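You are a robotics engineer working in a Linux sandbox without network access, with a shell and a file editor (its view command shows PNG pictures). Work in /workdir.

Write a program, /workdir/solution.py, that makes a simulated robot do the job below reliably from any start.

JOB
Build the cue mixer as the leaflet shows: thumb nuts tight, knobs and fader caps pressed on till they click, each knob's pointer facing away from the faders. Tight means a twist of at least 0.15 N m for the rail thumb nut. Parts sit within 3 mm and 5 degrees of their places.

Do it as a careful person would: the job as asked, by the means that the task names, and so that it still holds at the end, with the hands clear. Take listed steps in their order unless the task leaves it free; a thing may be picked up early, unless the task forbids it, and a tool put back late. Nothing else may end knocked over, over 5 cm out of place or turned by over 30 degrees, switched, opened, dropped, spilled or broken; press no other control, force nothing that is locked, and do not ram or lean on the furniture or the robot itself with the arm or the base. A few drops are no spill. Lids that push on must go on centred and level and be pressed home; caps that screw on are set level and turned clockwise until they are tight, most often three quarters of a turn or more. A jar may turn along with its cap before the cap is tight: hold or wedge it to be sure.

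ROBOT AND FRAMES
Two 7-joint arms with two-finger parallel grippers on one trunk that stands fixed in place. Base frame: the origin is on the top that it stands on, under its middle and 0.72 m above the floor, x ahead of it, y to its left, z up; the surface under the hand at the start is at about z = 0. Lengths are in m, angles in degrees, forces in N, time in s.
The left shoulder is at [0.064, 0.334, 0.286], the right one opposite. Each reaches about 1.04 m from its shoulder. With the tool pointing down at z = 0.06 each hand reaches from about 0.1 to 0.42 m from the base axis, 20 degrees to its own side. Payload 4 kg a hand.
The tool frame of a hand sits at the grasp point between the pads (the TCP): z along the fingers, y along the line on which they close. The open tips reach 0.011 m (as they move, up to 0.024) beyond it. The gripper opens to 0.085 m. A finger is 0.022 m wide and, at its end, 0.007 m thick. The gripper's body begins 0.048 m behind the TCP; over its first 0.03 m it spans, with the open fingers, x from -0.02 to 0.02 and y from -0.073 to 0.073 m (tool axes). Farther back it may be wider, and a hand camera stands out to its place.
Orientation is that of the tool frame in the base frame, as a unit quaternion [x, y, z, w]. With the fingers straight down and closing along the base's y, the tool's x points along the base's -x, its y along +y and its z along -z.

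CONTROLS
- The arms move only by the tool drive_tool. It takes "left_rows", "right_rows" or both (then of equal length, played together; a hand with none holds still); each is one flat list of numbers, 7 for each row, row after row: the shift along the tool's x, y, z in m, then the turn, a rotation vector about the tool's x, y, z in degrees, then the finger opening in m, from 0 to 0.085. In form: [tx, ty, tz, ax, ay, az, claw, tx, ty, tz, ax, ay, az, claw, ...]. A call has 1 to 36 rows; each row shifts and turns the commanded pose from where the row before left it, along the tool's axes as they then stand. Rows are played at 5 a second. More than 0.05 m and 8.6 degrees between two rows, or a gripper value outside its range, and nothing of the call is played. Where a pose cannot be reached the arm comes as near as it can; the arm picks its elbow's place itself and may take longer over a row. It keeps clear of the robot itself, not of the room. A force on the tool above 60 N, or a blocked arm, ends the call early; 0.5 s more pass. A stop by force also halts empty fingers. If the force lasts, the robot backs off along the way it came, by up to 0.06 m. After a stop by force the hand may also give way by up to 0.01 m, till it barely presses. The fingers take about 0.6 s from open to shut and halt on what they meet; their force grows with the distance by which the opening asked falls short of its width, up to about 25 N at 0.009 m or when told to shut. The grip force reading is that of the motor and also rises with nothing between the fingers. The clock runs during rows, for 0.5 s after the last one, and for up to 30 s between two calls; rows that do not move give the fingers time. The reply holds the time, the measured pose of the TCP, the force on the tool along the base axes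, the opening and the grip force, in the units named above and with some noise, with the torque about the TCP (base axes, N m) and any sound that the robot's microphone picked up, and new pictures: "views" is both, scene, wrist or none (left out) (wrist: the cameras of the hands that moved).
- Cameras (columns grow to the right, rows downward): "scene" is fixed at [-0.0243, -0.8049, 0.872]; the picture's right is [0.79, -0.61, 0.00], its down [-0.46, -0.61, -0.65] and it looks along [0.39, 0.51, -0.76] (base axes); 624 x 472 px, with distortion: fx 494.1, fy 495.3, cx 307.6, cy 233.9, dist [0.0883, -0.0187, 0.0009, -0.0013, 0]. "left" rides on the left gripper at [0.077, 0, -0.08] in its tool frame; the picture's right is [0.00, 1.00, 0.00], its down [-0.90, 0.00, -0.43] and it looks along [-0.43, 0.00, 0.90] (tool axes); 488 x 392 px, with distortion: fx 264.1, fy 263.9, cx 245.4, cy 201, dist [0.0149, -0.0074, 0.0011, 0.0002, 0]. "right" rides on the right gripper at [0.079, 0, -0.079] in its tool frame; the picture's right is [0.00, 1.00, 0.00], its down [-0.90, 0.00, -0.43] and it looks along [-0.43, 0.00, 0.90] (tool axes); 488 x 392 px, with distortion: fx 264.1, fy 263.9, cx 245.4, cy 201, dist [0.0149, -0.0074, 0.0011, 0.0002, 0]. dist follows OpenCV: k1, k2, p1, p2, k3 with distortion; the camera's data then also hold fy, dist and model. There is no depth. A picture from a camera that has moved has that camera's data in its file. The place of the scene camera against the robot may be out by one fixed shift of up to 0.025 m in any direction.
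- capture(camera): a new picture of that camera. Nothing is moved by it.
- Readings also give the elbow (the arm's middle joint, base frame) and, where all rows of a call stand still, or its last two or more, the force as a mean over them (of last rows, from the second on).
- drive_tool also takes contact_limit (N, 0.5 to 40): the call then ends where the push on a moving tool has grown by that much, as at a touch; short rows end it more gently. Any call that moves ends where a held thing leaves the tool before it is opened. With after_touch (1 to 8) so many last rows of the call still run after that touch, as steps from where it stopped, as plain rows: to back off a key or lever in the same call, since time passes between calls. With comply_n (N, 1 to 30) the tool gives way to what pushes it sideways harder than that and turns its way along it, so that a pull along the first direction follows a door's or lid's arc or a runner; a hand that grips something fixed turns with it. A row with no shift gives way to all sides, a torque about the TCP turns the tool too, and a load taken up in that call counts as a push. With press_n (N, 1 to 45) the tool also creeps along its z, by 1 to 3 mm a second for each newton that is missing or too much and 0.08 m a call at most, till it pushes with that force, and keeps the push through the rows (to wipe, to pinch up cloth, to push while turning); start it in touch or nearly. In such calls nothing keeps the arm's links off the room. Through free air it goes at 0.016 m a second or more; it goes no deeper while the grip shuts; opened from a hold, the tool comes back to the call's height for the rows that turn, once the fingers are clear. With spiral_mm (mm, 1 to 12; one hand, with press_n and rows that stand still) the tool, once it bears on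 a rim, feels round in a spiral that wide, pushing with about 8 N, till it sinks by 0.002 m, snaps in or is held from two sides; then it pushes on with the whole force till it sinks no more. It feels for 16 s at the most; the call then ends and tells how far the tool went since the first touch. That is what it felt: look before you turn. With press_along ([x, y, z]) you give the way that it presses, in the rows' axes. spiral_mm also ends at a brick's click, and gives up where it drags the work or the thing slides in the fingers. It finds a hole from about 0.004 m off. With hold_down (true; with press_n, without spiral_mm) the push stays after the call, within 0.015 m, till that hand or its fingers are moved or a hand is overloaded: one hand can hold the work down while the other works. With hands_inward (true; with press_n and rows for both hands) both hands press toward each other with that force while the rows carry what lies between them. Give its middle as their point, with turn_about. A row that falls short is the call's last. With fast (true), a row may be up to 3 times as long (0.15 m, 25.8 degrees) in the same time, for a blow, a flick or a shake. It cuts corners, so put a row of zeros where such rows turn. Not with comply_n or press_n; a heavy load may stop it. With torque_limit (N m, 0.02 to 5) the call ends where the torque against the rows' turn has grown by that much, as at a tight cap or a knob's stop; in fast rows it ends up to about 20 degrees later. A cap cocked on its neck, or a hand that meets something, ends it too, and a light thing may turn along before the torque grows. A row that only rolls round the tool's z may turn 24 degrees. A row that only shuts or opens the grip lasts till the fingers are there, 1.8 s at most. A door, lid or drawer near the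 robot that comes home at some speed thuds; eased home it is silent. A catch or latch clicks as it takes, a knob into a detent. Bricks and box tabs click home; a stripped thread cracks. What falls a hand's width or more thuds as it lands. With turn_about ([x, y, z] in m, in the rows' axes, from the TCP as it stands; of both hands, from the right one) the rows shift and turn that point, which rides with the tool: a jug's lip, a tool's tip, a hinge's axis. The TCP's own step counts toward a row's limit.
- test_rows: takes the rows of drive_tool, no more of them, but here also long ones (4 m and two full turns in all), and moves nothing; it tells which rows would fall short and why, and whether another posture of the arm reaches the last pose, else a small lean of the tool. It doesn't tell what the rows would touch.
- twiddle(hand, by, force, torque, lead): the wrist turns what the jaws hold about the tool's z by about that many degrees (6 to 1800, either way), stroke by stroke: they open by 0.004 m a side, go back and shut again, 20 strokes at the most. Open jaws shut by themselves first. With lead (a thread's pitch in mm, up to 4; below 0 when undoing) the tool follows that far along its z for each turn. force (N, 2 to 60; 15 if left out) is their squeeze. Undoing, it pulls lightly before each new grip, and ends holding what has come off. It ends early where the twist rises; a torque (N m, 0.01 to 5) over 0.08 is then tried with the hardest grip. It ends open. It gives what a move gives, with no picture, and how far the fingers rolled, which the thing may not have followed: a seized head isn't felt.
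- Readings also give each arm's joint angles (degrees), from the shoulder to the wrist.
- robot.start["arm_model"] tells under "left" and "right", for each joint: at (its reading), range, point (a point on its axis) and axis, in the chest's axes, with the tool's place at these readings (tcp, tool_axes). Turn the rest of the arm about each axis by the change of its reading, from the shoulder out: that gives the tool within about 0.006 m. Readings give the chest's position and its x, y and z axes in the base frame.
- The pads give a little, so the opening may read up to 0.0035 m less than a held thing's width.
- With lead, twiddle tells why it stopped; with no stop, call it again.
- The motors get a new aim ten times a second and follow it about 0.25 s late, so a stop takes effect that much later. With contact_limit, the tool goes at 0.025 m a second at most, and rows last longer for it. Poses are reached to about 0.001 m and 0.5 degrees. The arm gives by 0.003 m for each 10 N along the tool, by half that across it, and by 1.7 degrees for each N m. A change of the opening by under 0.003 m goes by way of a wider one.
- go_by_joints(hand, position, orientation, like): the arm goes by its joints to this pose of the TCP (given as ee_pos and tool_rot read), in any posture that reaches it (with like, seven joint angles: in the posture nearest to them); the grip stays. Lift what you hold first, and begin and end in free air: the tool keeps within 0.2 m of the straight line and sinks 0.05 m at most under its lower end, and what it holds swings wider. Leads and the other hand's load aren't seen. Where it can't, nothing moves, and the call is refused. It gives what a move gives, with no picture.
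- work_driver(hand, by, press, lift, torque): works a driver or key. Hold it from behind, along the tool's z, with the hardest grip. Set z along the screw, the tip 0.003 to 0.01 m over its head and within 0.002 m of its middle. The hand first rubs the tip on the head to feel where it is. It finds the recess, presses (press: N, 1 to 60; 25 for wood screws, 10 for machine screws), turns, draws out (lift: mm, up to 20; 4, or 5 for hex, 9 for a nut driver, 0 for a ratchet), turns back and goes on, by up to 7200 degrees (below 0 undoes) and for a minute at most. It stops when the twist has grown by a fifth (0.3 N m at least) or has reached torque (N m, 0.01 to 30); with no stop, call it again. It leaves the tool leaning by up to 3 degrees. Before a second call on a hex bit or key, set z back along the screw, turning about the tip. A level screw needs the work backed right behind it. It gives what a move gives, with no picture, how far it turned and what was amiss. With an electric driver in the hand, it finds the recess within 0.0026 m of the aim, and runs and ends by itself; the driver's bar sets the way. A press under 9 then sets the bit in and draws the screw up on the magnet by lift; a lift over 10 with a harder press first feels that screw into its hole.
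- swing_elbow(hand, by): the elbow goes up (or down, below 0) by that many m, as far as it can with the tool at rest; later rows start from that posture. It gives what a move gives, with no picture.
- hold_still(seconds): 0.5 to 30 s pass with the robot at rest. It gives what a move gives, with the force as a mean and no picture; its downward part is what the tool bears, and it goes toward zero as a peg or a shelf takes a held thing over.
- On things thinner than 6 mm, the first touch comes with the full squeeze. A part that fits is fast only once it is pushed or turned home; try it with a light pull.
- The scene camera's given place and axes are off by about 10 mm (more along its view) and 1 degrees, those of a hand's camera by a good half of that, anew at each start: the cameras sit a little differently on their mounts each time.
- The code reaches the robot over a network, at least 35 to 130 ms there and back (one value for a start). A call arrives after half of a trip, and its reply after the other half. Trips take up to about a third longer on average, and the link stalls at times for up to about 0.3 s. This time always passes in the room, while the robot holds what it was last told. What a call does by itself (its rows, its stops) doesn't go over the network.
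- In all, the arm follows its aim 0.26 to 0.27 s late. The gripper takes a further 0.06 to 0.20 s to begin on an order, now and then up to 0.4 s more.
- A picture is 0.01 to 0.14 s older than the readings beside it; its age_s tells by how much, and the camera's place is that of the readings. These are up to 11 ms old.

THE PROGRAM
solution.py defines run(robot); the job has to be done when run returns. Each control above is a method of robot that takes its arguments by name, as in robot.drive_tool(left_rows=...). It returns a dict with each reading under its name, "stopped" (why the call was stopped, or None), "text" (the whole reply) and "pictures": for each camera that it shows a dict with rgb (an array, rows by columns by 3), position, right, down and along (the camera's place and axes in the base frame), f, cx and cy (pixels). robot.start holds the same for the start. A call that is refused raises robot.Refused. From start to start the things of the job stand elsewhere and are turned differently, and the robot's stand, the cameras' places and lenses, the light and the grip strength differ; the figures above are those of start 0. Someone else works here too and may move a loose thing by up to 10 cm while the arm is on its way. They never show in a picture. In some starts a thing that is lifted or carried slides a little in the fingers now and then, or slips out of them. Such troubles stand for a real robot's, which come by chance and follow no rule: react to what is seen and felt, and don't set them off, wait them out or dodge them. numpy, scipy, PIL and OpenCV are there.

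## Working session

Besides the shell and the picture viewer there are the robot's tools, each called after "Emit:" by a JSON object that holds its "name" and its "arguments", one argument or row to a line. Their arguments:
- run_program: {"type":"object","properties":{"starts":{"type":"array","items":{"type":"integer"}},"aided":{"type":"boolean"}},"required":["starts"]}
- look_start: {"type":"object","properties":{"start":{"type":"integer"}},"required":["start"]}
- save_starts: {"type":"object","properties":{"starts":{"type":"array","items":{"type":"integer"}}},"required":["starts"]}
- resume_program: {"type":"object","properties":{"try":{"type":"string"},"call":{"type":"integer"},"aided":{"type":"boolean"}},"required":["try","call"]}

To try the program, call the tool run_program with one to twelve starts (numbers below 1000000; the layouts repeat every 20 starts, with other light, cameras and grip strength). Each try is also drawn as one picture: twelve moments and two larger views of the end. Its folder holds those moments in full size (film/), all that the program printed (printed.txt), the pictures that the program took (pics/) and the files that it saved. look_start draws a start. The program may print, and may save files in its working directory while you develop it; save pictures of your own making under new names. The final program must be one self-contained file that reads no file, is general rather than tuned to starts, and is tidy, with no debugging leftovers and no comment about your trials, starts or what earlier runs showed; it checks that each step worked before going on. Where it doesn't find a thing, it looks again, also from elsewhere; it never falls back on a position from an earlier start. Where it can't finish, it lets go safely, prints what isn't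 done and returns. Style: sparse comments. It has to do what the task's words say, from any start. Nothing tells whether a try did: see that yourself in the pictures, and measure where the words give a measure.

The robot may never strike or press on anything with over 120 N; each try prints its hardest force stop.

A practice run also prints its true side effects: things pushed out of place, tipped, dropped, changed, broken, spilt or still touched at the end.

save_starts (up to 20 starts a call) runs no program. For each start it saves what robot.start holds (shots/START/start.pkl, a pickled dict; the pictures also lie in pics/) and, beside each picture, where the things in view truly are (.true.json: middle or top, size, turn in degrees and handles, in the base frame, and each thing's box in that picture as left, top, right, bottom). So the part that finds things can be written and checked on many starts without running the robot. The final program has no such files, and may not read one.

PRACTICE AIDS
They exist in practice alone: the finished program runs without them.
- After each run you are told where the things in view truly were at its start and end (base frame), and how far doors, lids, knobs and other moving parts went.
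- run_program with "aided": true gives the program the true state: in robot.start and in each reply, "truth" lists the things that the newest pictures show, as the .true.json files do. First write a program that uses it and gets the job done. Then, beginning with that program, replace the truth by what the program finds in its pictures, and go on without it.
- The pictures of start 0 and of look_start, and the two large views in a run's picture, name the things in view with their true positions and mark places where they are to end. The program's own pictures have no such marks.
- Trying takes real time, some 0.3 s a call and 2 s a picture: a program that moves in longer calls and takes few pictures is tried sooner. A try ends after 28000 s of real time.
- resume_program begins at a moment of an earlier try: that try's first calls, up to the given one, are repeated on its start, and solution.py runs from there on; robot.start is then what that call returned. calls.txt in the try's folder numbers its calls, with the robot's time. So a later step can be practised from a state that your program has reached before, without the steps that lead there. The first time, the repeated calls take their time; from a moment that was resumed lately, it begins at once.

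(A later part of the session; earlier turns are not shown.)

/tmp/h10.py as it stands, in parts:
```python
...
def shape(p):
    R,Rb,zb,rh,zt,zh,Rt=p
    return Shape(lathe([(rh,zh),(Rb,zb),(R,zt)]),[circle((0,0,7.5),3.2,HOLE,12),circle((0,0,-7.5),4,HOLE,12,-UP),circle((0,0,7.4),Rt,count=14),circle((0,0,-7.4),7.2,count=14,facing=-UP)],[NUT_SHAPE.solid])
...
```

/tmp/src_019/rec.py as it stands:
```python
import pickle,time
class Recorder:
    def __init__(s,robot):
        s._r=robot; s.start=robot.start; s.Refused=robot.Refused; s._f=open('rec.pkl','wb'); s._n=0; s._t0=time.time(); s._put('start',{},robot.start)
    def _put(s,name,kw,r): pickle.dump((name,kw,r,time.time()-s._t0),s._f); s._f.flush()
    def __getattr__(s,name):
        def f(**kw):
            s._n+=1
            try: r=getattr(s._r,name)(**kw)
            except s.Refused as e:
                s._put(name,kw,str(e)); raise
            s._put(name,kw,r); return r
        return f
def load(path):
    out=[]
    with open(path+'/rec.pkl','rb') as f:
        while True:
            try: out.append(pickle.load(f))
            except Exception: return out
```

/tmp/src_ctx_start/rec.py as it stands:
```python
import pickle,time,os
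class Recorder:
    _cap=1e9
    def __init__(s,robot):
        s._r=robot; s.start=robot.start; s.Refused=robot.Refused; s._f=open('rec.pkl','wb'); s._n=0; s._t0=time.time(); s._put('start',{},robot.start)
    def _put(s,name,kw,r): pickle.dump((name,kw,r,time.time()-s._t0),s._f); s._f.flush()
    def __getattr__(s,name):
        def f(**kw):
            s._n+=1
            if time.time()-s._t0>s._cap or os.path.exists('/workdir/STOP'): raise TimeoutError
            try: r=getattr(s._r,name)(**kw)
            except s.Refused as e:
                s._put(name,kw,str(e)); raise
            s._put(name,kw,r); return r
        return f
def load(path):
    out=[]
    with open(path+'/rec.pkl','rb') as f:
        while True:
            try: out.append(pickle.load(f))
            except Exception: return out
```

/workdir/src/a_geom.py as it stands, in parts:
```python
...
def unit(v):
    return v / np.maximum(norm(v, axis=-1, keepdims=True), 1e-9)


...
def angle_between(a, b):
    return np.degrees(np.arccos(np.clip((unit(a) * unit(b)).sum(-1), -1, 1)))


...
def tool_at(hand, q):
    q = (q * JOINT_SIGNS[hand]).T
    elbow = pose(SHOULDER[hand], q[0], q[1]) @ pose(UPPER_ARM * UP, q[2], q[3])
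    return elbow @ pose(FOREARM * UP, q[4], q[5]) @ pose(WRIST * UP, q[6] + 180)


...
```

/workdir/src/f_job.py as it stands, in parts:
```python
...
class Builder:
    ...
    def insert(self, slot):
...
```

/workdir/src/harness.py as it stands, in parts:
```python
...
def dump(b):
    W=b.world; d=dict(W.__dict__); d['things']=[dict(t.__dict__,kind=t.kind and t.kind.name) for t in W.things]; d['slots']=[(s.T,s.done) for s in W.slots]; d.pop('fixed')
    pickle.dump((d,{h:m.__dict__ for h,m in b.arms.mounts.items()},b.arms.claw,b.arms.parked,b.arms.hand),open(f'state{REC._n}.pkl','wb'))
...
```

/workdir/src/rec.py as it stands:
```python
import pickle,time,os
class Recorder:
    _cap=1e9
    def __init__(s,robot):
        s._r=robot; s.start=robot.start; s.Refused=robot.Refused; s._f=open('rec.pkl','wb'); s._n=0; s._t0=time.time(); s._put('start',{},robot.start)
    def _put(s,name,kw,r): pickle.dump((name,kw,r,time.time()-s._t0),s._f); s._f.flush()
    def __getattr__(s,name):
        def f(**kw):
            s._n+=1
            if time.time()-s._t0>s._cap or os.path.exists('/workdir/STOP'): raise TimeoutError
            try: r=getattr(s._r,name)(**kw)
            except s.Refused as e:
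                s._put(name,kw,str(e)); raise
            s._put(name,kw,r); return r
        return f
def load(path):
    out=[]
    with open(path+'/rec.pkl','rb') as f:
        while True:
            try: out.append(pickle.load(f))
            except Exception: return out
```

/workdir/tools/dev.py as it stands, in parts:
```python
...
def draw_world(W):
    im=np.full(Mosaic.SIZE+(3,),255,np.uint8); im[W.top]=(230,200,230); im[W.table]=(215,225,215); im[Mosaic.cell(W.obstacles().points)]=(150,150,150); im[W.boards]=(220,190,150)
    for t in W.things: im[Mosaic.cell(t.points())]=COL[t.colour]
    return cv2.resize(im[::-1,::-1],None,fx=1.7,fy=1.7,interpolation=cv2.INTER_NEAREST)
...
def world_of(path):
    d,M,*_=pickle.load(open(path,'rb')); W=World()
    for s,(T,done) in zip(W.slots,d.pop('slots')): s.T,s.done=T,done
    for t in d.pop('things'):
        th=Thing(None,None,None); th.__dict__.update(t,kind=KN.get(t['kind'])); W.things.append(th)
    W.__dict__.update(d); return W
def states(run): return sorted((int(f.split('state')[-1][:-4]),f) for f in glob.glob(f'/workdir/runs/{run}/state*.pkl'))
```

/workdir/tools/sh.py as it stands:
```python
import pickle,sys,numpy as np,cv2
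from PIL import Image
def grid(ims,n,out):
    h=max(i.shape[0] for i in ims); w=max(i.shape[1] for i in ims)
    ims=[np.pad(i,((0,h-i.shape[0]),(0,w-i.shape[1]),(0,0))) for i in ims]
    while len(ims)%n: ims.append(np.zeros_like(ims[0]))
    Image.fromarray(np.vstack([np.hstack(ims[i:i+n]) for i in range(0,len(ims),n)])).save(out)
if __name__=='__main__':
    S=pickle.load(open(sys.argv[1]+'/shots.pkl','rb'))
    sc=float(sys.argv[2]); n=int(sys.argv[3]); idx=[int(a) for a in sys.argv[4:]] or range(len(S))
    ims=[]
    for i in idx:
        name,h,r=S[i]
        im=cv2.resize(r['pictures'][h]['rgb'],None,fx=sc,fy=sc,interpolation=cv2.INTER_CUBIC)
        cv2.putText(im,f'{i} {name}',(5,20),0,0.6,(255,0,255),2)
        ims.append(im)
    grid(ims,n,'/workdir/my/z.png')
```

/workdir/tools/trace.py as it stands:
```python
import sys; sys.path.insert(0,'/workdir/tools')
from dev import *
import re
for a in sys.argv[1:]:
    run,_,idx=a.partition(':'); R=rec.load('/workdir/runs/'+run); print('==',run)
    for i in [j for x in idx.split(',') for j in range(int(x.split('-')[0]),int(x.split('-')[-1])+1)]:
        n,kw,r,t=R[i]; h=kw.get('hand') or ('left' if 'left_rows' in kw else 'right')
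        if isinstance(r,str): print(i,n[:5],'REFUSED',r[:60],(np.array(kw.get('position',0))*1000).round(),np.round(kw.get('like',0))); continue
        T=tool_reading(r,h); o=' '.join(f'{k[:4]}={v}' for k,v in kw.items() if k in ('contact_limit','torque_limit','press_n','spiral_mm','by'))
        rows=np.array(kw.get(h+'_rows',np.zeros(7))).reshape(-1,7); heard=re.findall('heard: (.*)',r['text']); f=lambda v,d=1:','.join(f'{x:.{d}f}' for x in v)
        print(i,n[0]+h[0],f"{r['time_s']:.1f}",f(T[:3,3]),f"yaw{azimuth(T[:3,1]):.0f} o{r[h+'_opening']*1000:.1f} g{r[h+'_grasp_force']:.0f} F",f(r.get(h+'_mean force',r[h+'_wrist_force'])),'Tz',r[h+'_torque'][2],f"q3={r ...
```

View /workdir/my/z.png

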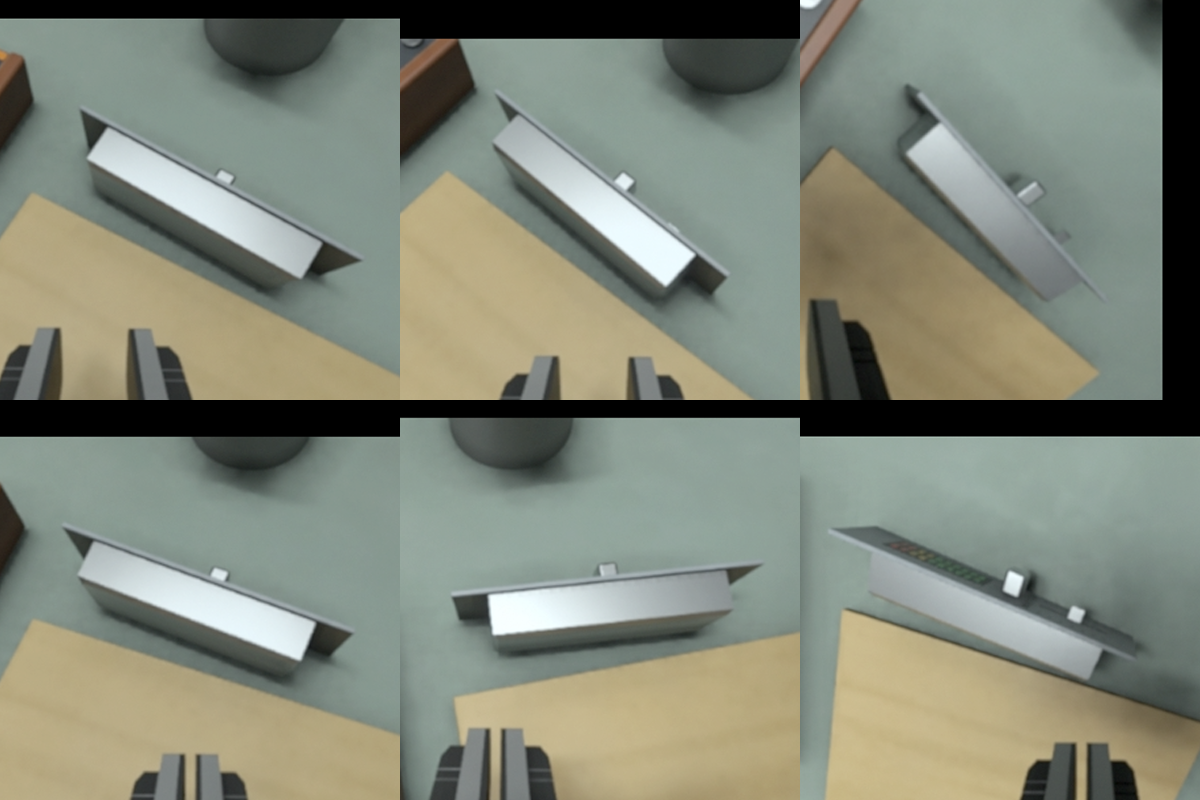

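```bash
cd /workdir; awk -F'[][]' '$2>=76 && $2<=100' runs/025_start54/log.txt | cut -c1-100; python3 tools/trace.py 025_start54:89-94 025_start56:1718-1720,1900-1903; awk -F'[][]' '($2>=1705 && $2<=1722) || ($2>=1880 && $2<=1903)' runs/025_start56/log.txt | cut -c1-100; python3 - <<'E'
import sys; sys.path.insert(0,'/workdir/tools')
from dev import *
for run,ns in (('025_start54',(92,)),('025_start56',(1720,1902))):
    R=rec.load('/workdir/runs/'+run); W=world_of(states(run)[0][1]); L=W.leaflet[0]; print('leaflet',L[0],L[-1])
    for n in ns:
        kw=R[n][1]; h=kw['hand']; print(n,np.array(kw['position'])*1000,np.round(kw['like']),'\n from',R[n-1][2][h+'_joint angles'],'\n at',R[n][2][h+'_joint angles'],R[n][2]['stopped'][60:260])
E
python3 tools/trace.py 025_start58:102-109
```

```text
[80] inspect green True strip [ 48. 161.  28.] 6
[80] pick right lean 6 open 12 to [404. -68.  22.]
[85] set_down
[100] inspect green True strip [404. -68.  22.] 0
[100] pick left lean 0 open 12 to [ 307. -283.   34.]
== 025_start54
89 dr 255.2 399.8,-68.4,56.3 yaw-90 o22.6 g0 F -0.2,0.0,-0.1 Tz 0.02 q3=1   
90 dr 257.2 400.3,-69.3,132.9 yaw-90 o22.6 g0 F -0.5,0.2,-0.4 Tz 0.0 q3=1   
91 gr 263.7 24.6,-668.0,360.2 yaw174 o22.6 g0 F -0.4,-0.3,0.1 Tz 0.01 q3=11   
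92 gl 268.9 350.3,411.2,81.7 yaw-128 o20.1 g0 F 3.3,-0.8,5.4 Tz 0.1 q3=-2  stopped: the force on the tool passed its limit at 60 N (the readings  
93 gl 270.6 351.0,412.3,111.0 yaw-128 o18.7 g0 F -0.7,-0.2,-0.6 Tz 0.03 q3=1   
94 go_by REFUSED it found no way there; nothing moved [ 379. -195.  147.] [  75.   71.    0.   28.   35.  106. -123.]
== 025_start56
1718 gl 4964.0 527.7,237.2,120.9 yaw-100 o3.3 g0 F -0.3,-0.7,0.4 Tz 0.02 q3=0   
1719 dl 4964.8 527.9,237.1,121.2 yaw-100 o3.3 g0 F 0.1,-0.1,-0.1 Tz 0.0 q3=0   PIC
1720 gl 4967.4 561.7,255.8,102.3 yaw-111 o4.0 g0 F -4.0,0.9,4.0 Tz 0.02 q3=-2  stopped: the force on the tool passed its limit at 74 N (the readings  
1900 dr 5481.1 712.6,-623.4,256.9 yaw-180 o4.2 g0 F -0.1,0.1,-0.0 Tz -0.02 q3=2   PIC
1901 gr 5485.3 711.7,-625.0,338.0 yaw-180 o4.2 g0 F 0.0,0.4,-1.6 Tz 0.0 q3=2   
1902 gr 5490.1 476.0,-774.1,288.4 yaw-134 o4.2 g0 F -0.4,0.0,0.0 Tz 0.02 q3=4  stopped: the force on the tool passed its limit at 68 N (the readings  
1903 gr 5491.5 444.3,-758.5,293.7 yaw-128 o4.2 g0 F 1.6,1.7,-2.2 Tz -0.19 q3=5  stopped: the force on the tool passed its limit at 72 N (the readings  
[1708] inspect grey False strip [596. 260.  26.] 0
[1708] search_near
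[1881] inspect grey False strip [194.   7.  34.] 33
[1881] search_near
[1889] search_near
leaflet [ 937.15 -455.15   -0.  ] [733.3  -41.51 265.46]
92 [423.65  58.5  117.45] [ 15.  30.   0. 133.  74. -35. -24.] 
 from [-92.2, 3.8, 4.3, 92.9, -0.2, 83.4, 0.2] 
 at [1.5, 23.4, -2.1, 138.0, 53.5, 24.4, -17.4] at 60 N (the readings are from after the stop); the commanded pose is now the measured one
leaflet [ 491.43 -925.07   -0.  ] [ 614.62 -480.68  265.46]
1720 [690.27 268.62 120.98] [-13.  61.   0.  56. -42.  78. 117.] 
 from [12.0, 28.0, 0.3, 138.6, -2.1, -28.5, 0.2] 
 at [7.0, 30.0, -1.5, 124.0, -6.0, -5.0, 21.3] at 74 N (the readings are from after the stop); the commanded pose is now the measured one
1902 [ 395.34 -653.62  200.98] [-55.  14.  -0. 133.  69. -17. -49.] 
 from [-7.3, 55.2, 2.1, 27.0, 39.7, 90.3, -78.5] 
 at [-43.4, 17.7, 4.2, 112.3, 55.4, -1.1, -50.6]  at 68 N (the readings are from after the stop); the commanded pose is now the measured one
== 025_start58
102 gl 283.6 242.8,424.4,134.8 yaw20 o20.6 g0 F -0.3,1.1,-0.1 Tz 0.0 q3=-1   
103 dl 287.4 243.0,423.7,57.4 yaw20 o26.4 g0 F 0.2,0.9,-1.2 Tz 0.02 q3=-4 cont=5  
104 dl 288.6 243.1,423.8,57.5 yaw20 o13.9 g43 F 0.1,-0.0,0.1 Tz -0.02 q3=-4   
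105 dl 290.6 242.8,423.2,135.5 yaw20 o13.9 g42 F 1.1,0.1,-1.2 Tz 0.01 q3=1   
106 gl 291.9 241.7,423.5,165.5 yaw20 o13.9 g43 F 0.1,0.3,-1.0 Tz -0.01 q3=2   
107 go_by REFUSED it found no way there; nothing moved [482. 324. 165.] [ 21.  30.   0. 103.  33.  61.  53.]
108 go_by REFUSED it found no way there; nothing moved [482. 324. 185.] [ 21.  29.   0. 102.  32.  64.  55.]
109 dl 293.3 241.5,423.2,194.0 yaw20 o13.9 g42 F 0.0,-0.2,-1.1 Tz -0.03 q3=2   
```

```bash
cd /workdir; cat > tools/hops.py <<'E'
import sys; sys.path.insert(0,'/workdir/tools')
from dev import *
import os
D=pickle.load(open('/workdir/data/hops.pkl','rb')) if os.path.exists('/workdir/data/hops.pkl') else {}
for run in sys.argv[1:]:
    run=run.split('/')[-1]; R=rec.load('/workdir/runs/'+run); last=R[0][2]
    for i,(n,kw,r,t) in enumerate(R):
        if n=='go_by_joints':
            h=kw['hand']; o=HANDS[h=='left']
            D[run,i]=dict(h=h,a=np.array(last[h+'_joint angles']),like=np.array(kw['like']),b=None if isinstance(r,str) else np.array(r[h+'_joint angles']),why=r if isinstance(r,str) else r['stopped'],g=last[h+'_grasp_force'],op=last[h+'_opening']*1000,other=np.array(last[o+'_joint angles']),dt=None if isinstance(r,str) else r['time_s']-last['time_s'])
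        if not isinstance(r,str): last=r
pickle.dump(D,open('/workdir/data/hops.pkl','wb'))
E
python3 tools/hops.py runs/019* runs/020* runs/025*; cat > /tmp/h1.py <<'E'
import sys; sys.path.insert(0,'/workdir/tools')
from dev import *
D=pickle.load(open('/workdir/data/hops.pkl','rb'))
ok=[d for d in D.values() if not d['why']]; print(len(D),len(ok),'cross',sum(d['a'][5]*d['like'][5]<0 for d in ok),'far from like',sum(abs(d['b']-d['like']).max()>25 for d in ok))
seen=set()
for k,d in D.items():
    if d['why'] and 'left the' not in d['why'] or not d['why'] and abs(d['b']-d['like']).max()>40:
        key=(k[0],tuple((d['like']//15)[[0,3,6]]))
        if key in seen or (k[0]=='025_start56' and k[1]>1903): continue
        seen.add(key); T=tool_at(d['h'],np.linspace(d['a'],d['like'],41)); P=T[:,:3,3]; u=unit(P[-1]-P[0]); s=np.clip((P-P[0])@u,0,norm(P[-1]-P[0])); lean=angle_between(T[:,:3,2],-UP)
        print(k[0][1:3]+k[0][-2:],k[1],d['h'][0],(d['why'] or 'other')[:8],'held'*int(d['g']>5),'dev %.0f sink %.0f'%(norm(P-P[0]-s[:,None]*u,axis=1).max(),min(P[0,2],P[-1,2])-P[:,2].min()),'lean %.0f %.0f'%(lean[0],lean[-1]),d['a'].round().astype(int).tolist(),d['like'].round().astype(int).tolist())
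E
python3 /tmp/h1.py | sed 's/, /,/g' | head -40
```

```text
5528 5461 cross 195 far from like 1
1942 2007 r it found held dev 16 sink 0 lean 18 38 [-1,28,0,115,31,31,95] [-18,39,0,114,61,-16,31]
1943 655 l it found held dev 174 sink 23 lean 35 72 [54,41,0,101,-61,9,144] [20,58,0,116,72,-70,-6]
1944 748 r it found held dev 78 sink 32 lean 23 72 [24,2,4,134,8,22,54] [-34,59,0,133,87,-72,13]
2047 453 l it found held dev 129 sink 39 lean 28 66 [-6,18,-1,99,-31,55,-132] [17,24,0,130,85,-61,-28]
2048 197 r it found  dev 7 sink 0 lean 24 5 [65,46,4,46,-26,88,69] [81,38,0,40,-3,97,38]
2554 92 l stopped   dev 382 sink 0 lean 0 42 [-92,4,4,93,0,83,0] [15,30,0,133,74,-35,-24]
2554 94 l it found  dev 206 sink 0 lean 19 42 [3,18,1,136,41,29,-3] [75,71,0,28,35,106,-123]
2554 653 r it found held dev 32 sink 0 lean 26 60 [38,30,1,134,-40,-11,-52] [66,48,0,125,-88,-59,9]
2556 54 l it found  dev 2 sink 0 lean 4 5 [76,29,2,61,-5,88,56] [84,32,0,52,-1,91,16]
2556 401 l it found  dev 329 sink 0 lean 25 25 [75,14,-4,131,-18,56,154] [-138,-9,0,129,26,68,-114]
2556 407 l it found  dev 316 sink 0 lean 42 25 [-141,20,0,132,36,62,-156] [41,-10,0,122,-26,73,108]
2556 408 l it found  dev 250 sink 0 lean 42 42 [-141,20,0,132,36,62,-156] [16,10,0,122,-29,81,148]
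2556 409 l it found  dev 363 sink 0 lean 42 42 [-141,20,0,132,36,62,-156] [49,27,0,96,-19,95,156]
2556 410 l it found  dev 439 sink 0 lean 42 42 [-141,20,0,132,36,62,-156] [66,36,0,80,-17,102,156]
2556 872 l it found  dev 290 sink 0 lean 25 25 [64,13,-1,133,-22,54,150] [-129,-9,0,128,24,72,-121]
2556 873 l it found  dev 334 sink 10 lean 25 42 [64,13,-1,133,-22,54,150] [-143,26,0,133,47,54,-157]
2556 874 l it found  dev 342 sink 0 lean 25 42 [64,13,-1,133,-22,54,150] [-143,8,0,124,38,74,-137]
2556 1720 l stopped   dev 82 sink 76 lean 42 42 [12,28,0,139,-2,-28,0] [-13,61,0,56,-42,78,117]
2556 1779 r it found  dev 563 sink 2 lean 25 42 [68,30,-3,73,-22,86,112] [-146,-1,0,111,34,95,-128]
2556 1902 r stopped   dev 192 sink 0 lean 42 42 [-7,55,2,27,40,90,-78] [-55,14,0,133,69,-17,-49]
2556 1903 r stopped   dev 17 sink 0 lean 51 42 [-43,18,4,112,55,-1,-51] [-62,15,0,138,63,-23,-36]
2558 107 l it found held dev 48 sink 21 lean 30 30 [-61,13,2,133,-26,58,-29] [21,30,0,103,33,61,53]
```

```bash
cd /workdir; ls runs/025_start56/film | head -20; python3 - <<'E'
import sys; sys.path.insert(0,'/workdir/tools')
from dev import *
ims=[]
for run in ('025_start54','025_start56'):
    f=open(f'/workdir/runs/{run}/rec.pkl','rb'); ims.append(pickle.load(f)[2]['pictures']['scene']['rgb'][:400])
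    ims.append(cv2.resize(draw_world(world_of(states(run)[0][1])),(ims[-1].shape[1],400),interpolation=cv2.INTER_AREA))
mont([cv2.resize(i,(600,380)) for i in ims],2,'my/z.png')
E
```

```text
00_0s.png
01_115s.png
02_258s.png
03_649s.png
04_1000s.png
05_1536s.png
06_2120s.png
07_3046s.png
08_3558s.png
09_4373s.png
10_5112s.png
11_6025s.png
```

View /workdir/my/z.png

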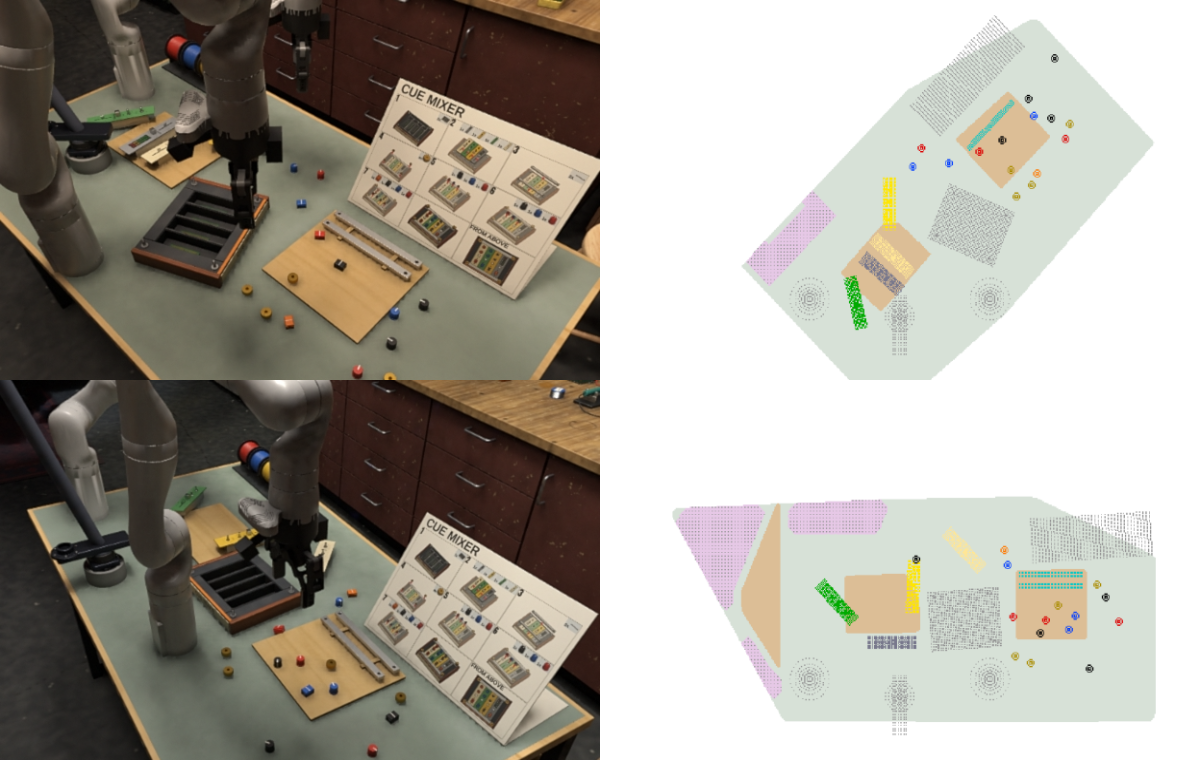

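```bash
cd /workdir; wc -l src/*.py; ls; ls runs | tail -20; cat tools/build.sh tools/stub.py src/harness.py
```

```text
   148 src/a_geom.py
   353 src/b_vision.py
   542 src/c_world.py
   311 src/d_plan.py
   154 src/e_arms.py
   475 src/f_job.py
    69 src/harness.py
    21 src/rec.py
  2073 total
data
my
pics
runs
shots
solution.py
src
start0
tools
020_start46
020_start47
020_start48
020_start49
020_start50
020_start51
020_start52
021_start51
022_start51
023_start51
024_start46
025_start45
025_start48
025_start53
025_start54
025_start55
025_start56
025_start57
025_start58
025_start59
cd /workdir; cat src/[a-f]_*.py > solution.py; wc solution.py
import sys; sys.path.insert(0,'/workdir/src')
import harness
from harness import *
def run(robot): full(robot)
import sys,glob,time,pickle,os,traceback
os.environ['OMP_NUM_THREADS']='1'; os.environ['OPENBLAS_NUM_THREADS']='1'
from rec import Recorder
for f in sorted(glob.glob('/workdir/src/[a-z]_*.py')): exec(compile(open(f).read(),f,'exec'))
cv2.setNumThreads(1)
np.set_printoptions(precision=2,suppress=True,linewidth=250)
LOG=open('log.txt','w'); REC=None; T0=time.time()
def log(*a): print(f'[{REC._n}]',*a,file=LOG,flush=True)
KN={k.name:k for k in (STRIP,RAIL,NUT,KNOB,CAP)}
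def dump(b):
    W=b.world; d=dict(W.__dict__); d['things']=[dict(t.__dict__,kind=t.kind and t.kind.name) for t in W.things]; d['slots']=[(s.T,s.done) for s in W.slots]; d.pop('fixed')
    pickle.dump((d,{h:m.__dict__ for h,m in b.arms.mounts.items()},b.arms.claw,b.arms.parked,b.arms.hand),open(f'state{REC._n}.pkl','wb'))
def restore(b,path):
    d,M,b.arms.claw,b.arms.parked,b.arms.hand=pickle.load(open(path,'rb')); W=b.world
    for s,(T,done) in zip(W.slots,d.pop('slots')): s.T,s.done=T,done; s.latched=done and s.kind in (KNOB,CAP)
    for t in d.pop('things'):
        th=Thing(None,None,None); th.__dict__.update(t,kind=KN.get(t['kind'])); W.things.append(th)
    W.__dict__.update(d); b.surveys=1
    for h in HANDS: b.arms.mounts[h].__dict__.update(M[h])
EV=open('events.pkl','wb')
def event(tag,**k): pickle.dump(dict(k,tag=tag,n=REC._n),EV); EV.flush()
def hook(cls,name,before=None,after=None):
    f=getattr(cls,name)
    def g(self,*a,**k):
        n=REC._n; x=before(self,*a,**k) if before else None
        try: r=f(self,*a,**k)
        except Setback as e: log('  !',name,type(e).__name__,e); raise
        if after: after(self,r,n,x,*a,**k)
        return r
    setattr(cls,name,g)
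def tilt(T): return int(angle_between(T[:3,2],UP).round())
INSP=[]
def _insp(b,r,n,x,t,*a,**k):
    INSP.append((x[0],t.colour,x[1],n,REC._n,t.certainty)); pickle.dump(INSP,open('insp.pkl','wb')); log('inspect',t.colour,r,t.kind and t.kind.name,t.middle.round(),tilt(t.T))
def _pick(b,t,m): log('pick',m.hand,'lean',180-tilt(m.grip),'open',round(m.opening-m.width),'to',m.target[:3,3].round()); event('pick',kind=t.kind.name,colour=t.colour,T=t.T,grip=m.grip,target=m.target,hand=m.hand)
def _ready(b,*a):
    pickle.dump(({h:(m.offset,m.shift,m.table_colour) for h,m in b.arms.mounts.items()},b.world.frame),open('cal.pkl','wb')); log('ready',b.world.frame[:2,3],len(b.world.things)); dump(b)
def _fit(b,r,n,x,s): log('DONE' if s.done else 'FAILED',s,b.arms.reply['time_s'],'real',round(time.time()-T0)); dump(b)
hook(Builder,'inspect',lambda b,t,*a,**k:(t.kind and t.kind.name,t.T.copy()),_insp)
hook(Builder,'grip',_pick); hook(Builder,'get_ready',None,_ready); hook(Builder,'fit',None,_fit)
hook(Builder,'insert',lambda b,s:event('insert',slot=s.T,frame=b.world.frame))
for nm in ('set_down','search_near','survey','free_hand','screw_down','make_room'): hook(Builder,nm,lambda b,*a,nm=nm,**k:log(nm))
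hook(Builder,'take_part')
def _hold(b,r,n,G):
    D=G@inv(b.arms.move.grip); t=b.arms.held; event('hold',kind=t.kind.name,colour=t.colour,grip=G,after=b.arms.move.grip,frame=b.world.frame)
    if not r or norm(D[:3,3])>.1 or abs(azimuth(D[:3,0]))>1: log('hold',r,D[:3,3].round(1),azimuth(D[:3,0]).round(1),tilt(D))
hook(Builder,'check_hold',lambda b:b.arms.move.grip.copy(),_hold)
hook(Builder,'push_home',None,lambda b,r,n,x,s:log('push',r,'calls',REC._n-n,'h %.1f'%b.height()))
hook(Builder,'comes_off',None,lambda b,r,n,x:r or log('STUCK'))
hook(World,'find_on_mixer',lambda w,*a:len(w.things),lambda w,r,n,x,*a:log('on_mixer',[apply(inv(w.frame),t.middle).round() for t in w.things[x:]]))
hook(Builder,'look_at_mixer',lambda b,*a,**k:event('mixer',frame=b.world.frame),lambda b,*a,**k:log('mixer',b.world.frame[:2,3],azimuth(b.world.frame[:3,0]).round(2)))
_sits=sits_right
def sits_right(slot,views,frame,deg):
    r=_sits(slot,views,frame,deg); g=frame@slot.T; T,q=refine(slot.kind.shape,TINTS[slot.colour],views,g,(2,2,1.5,1.5),(3,3,3,.3,.3,.3))
    if slot.kind is KNOB: T=aligned_pointer(slot.colour,views,T)[0]
    event('sits',slot=str(slot),ok=r,q=q,D=inv(g)@T)
    if not r: log('DOUBT',deg,slot,round(q,2),(inv(g)@T)[:3,3],turn_between(T,g).round(1))
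    return r
def start(robot):
    global REC
    REC=Recorder(robot); return Builder(REC)
def usage():
    import resource; print('real',round(time.time()-T0),'cpu',round(time.process_time()),'MB',resource.getrusage(0).ru_maxrss//1000)
def full(robot,cap=75):
    global REC
    REC=Recorder(robot); REC._cap=cap*60
    try: run(REC)
    except Exception: log(traceback.format_exc()); print(traceback.format_exc()[-400:])
    usage()
```

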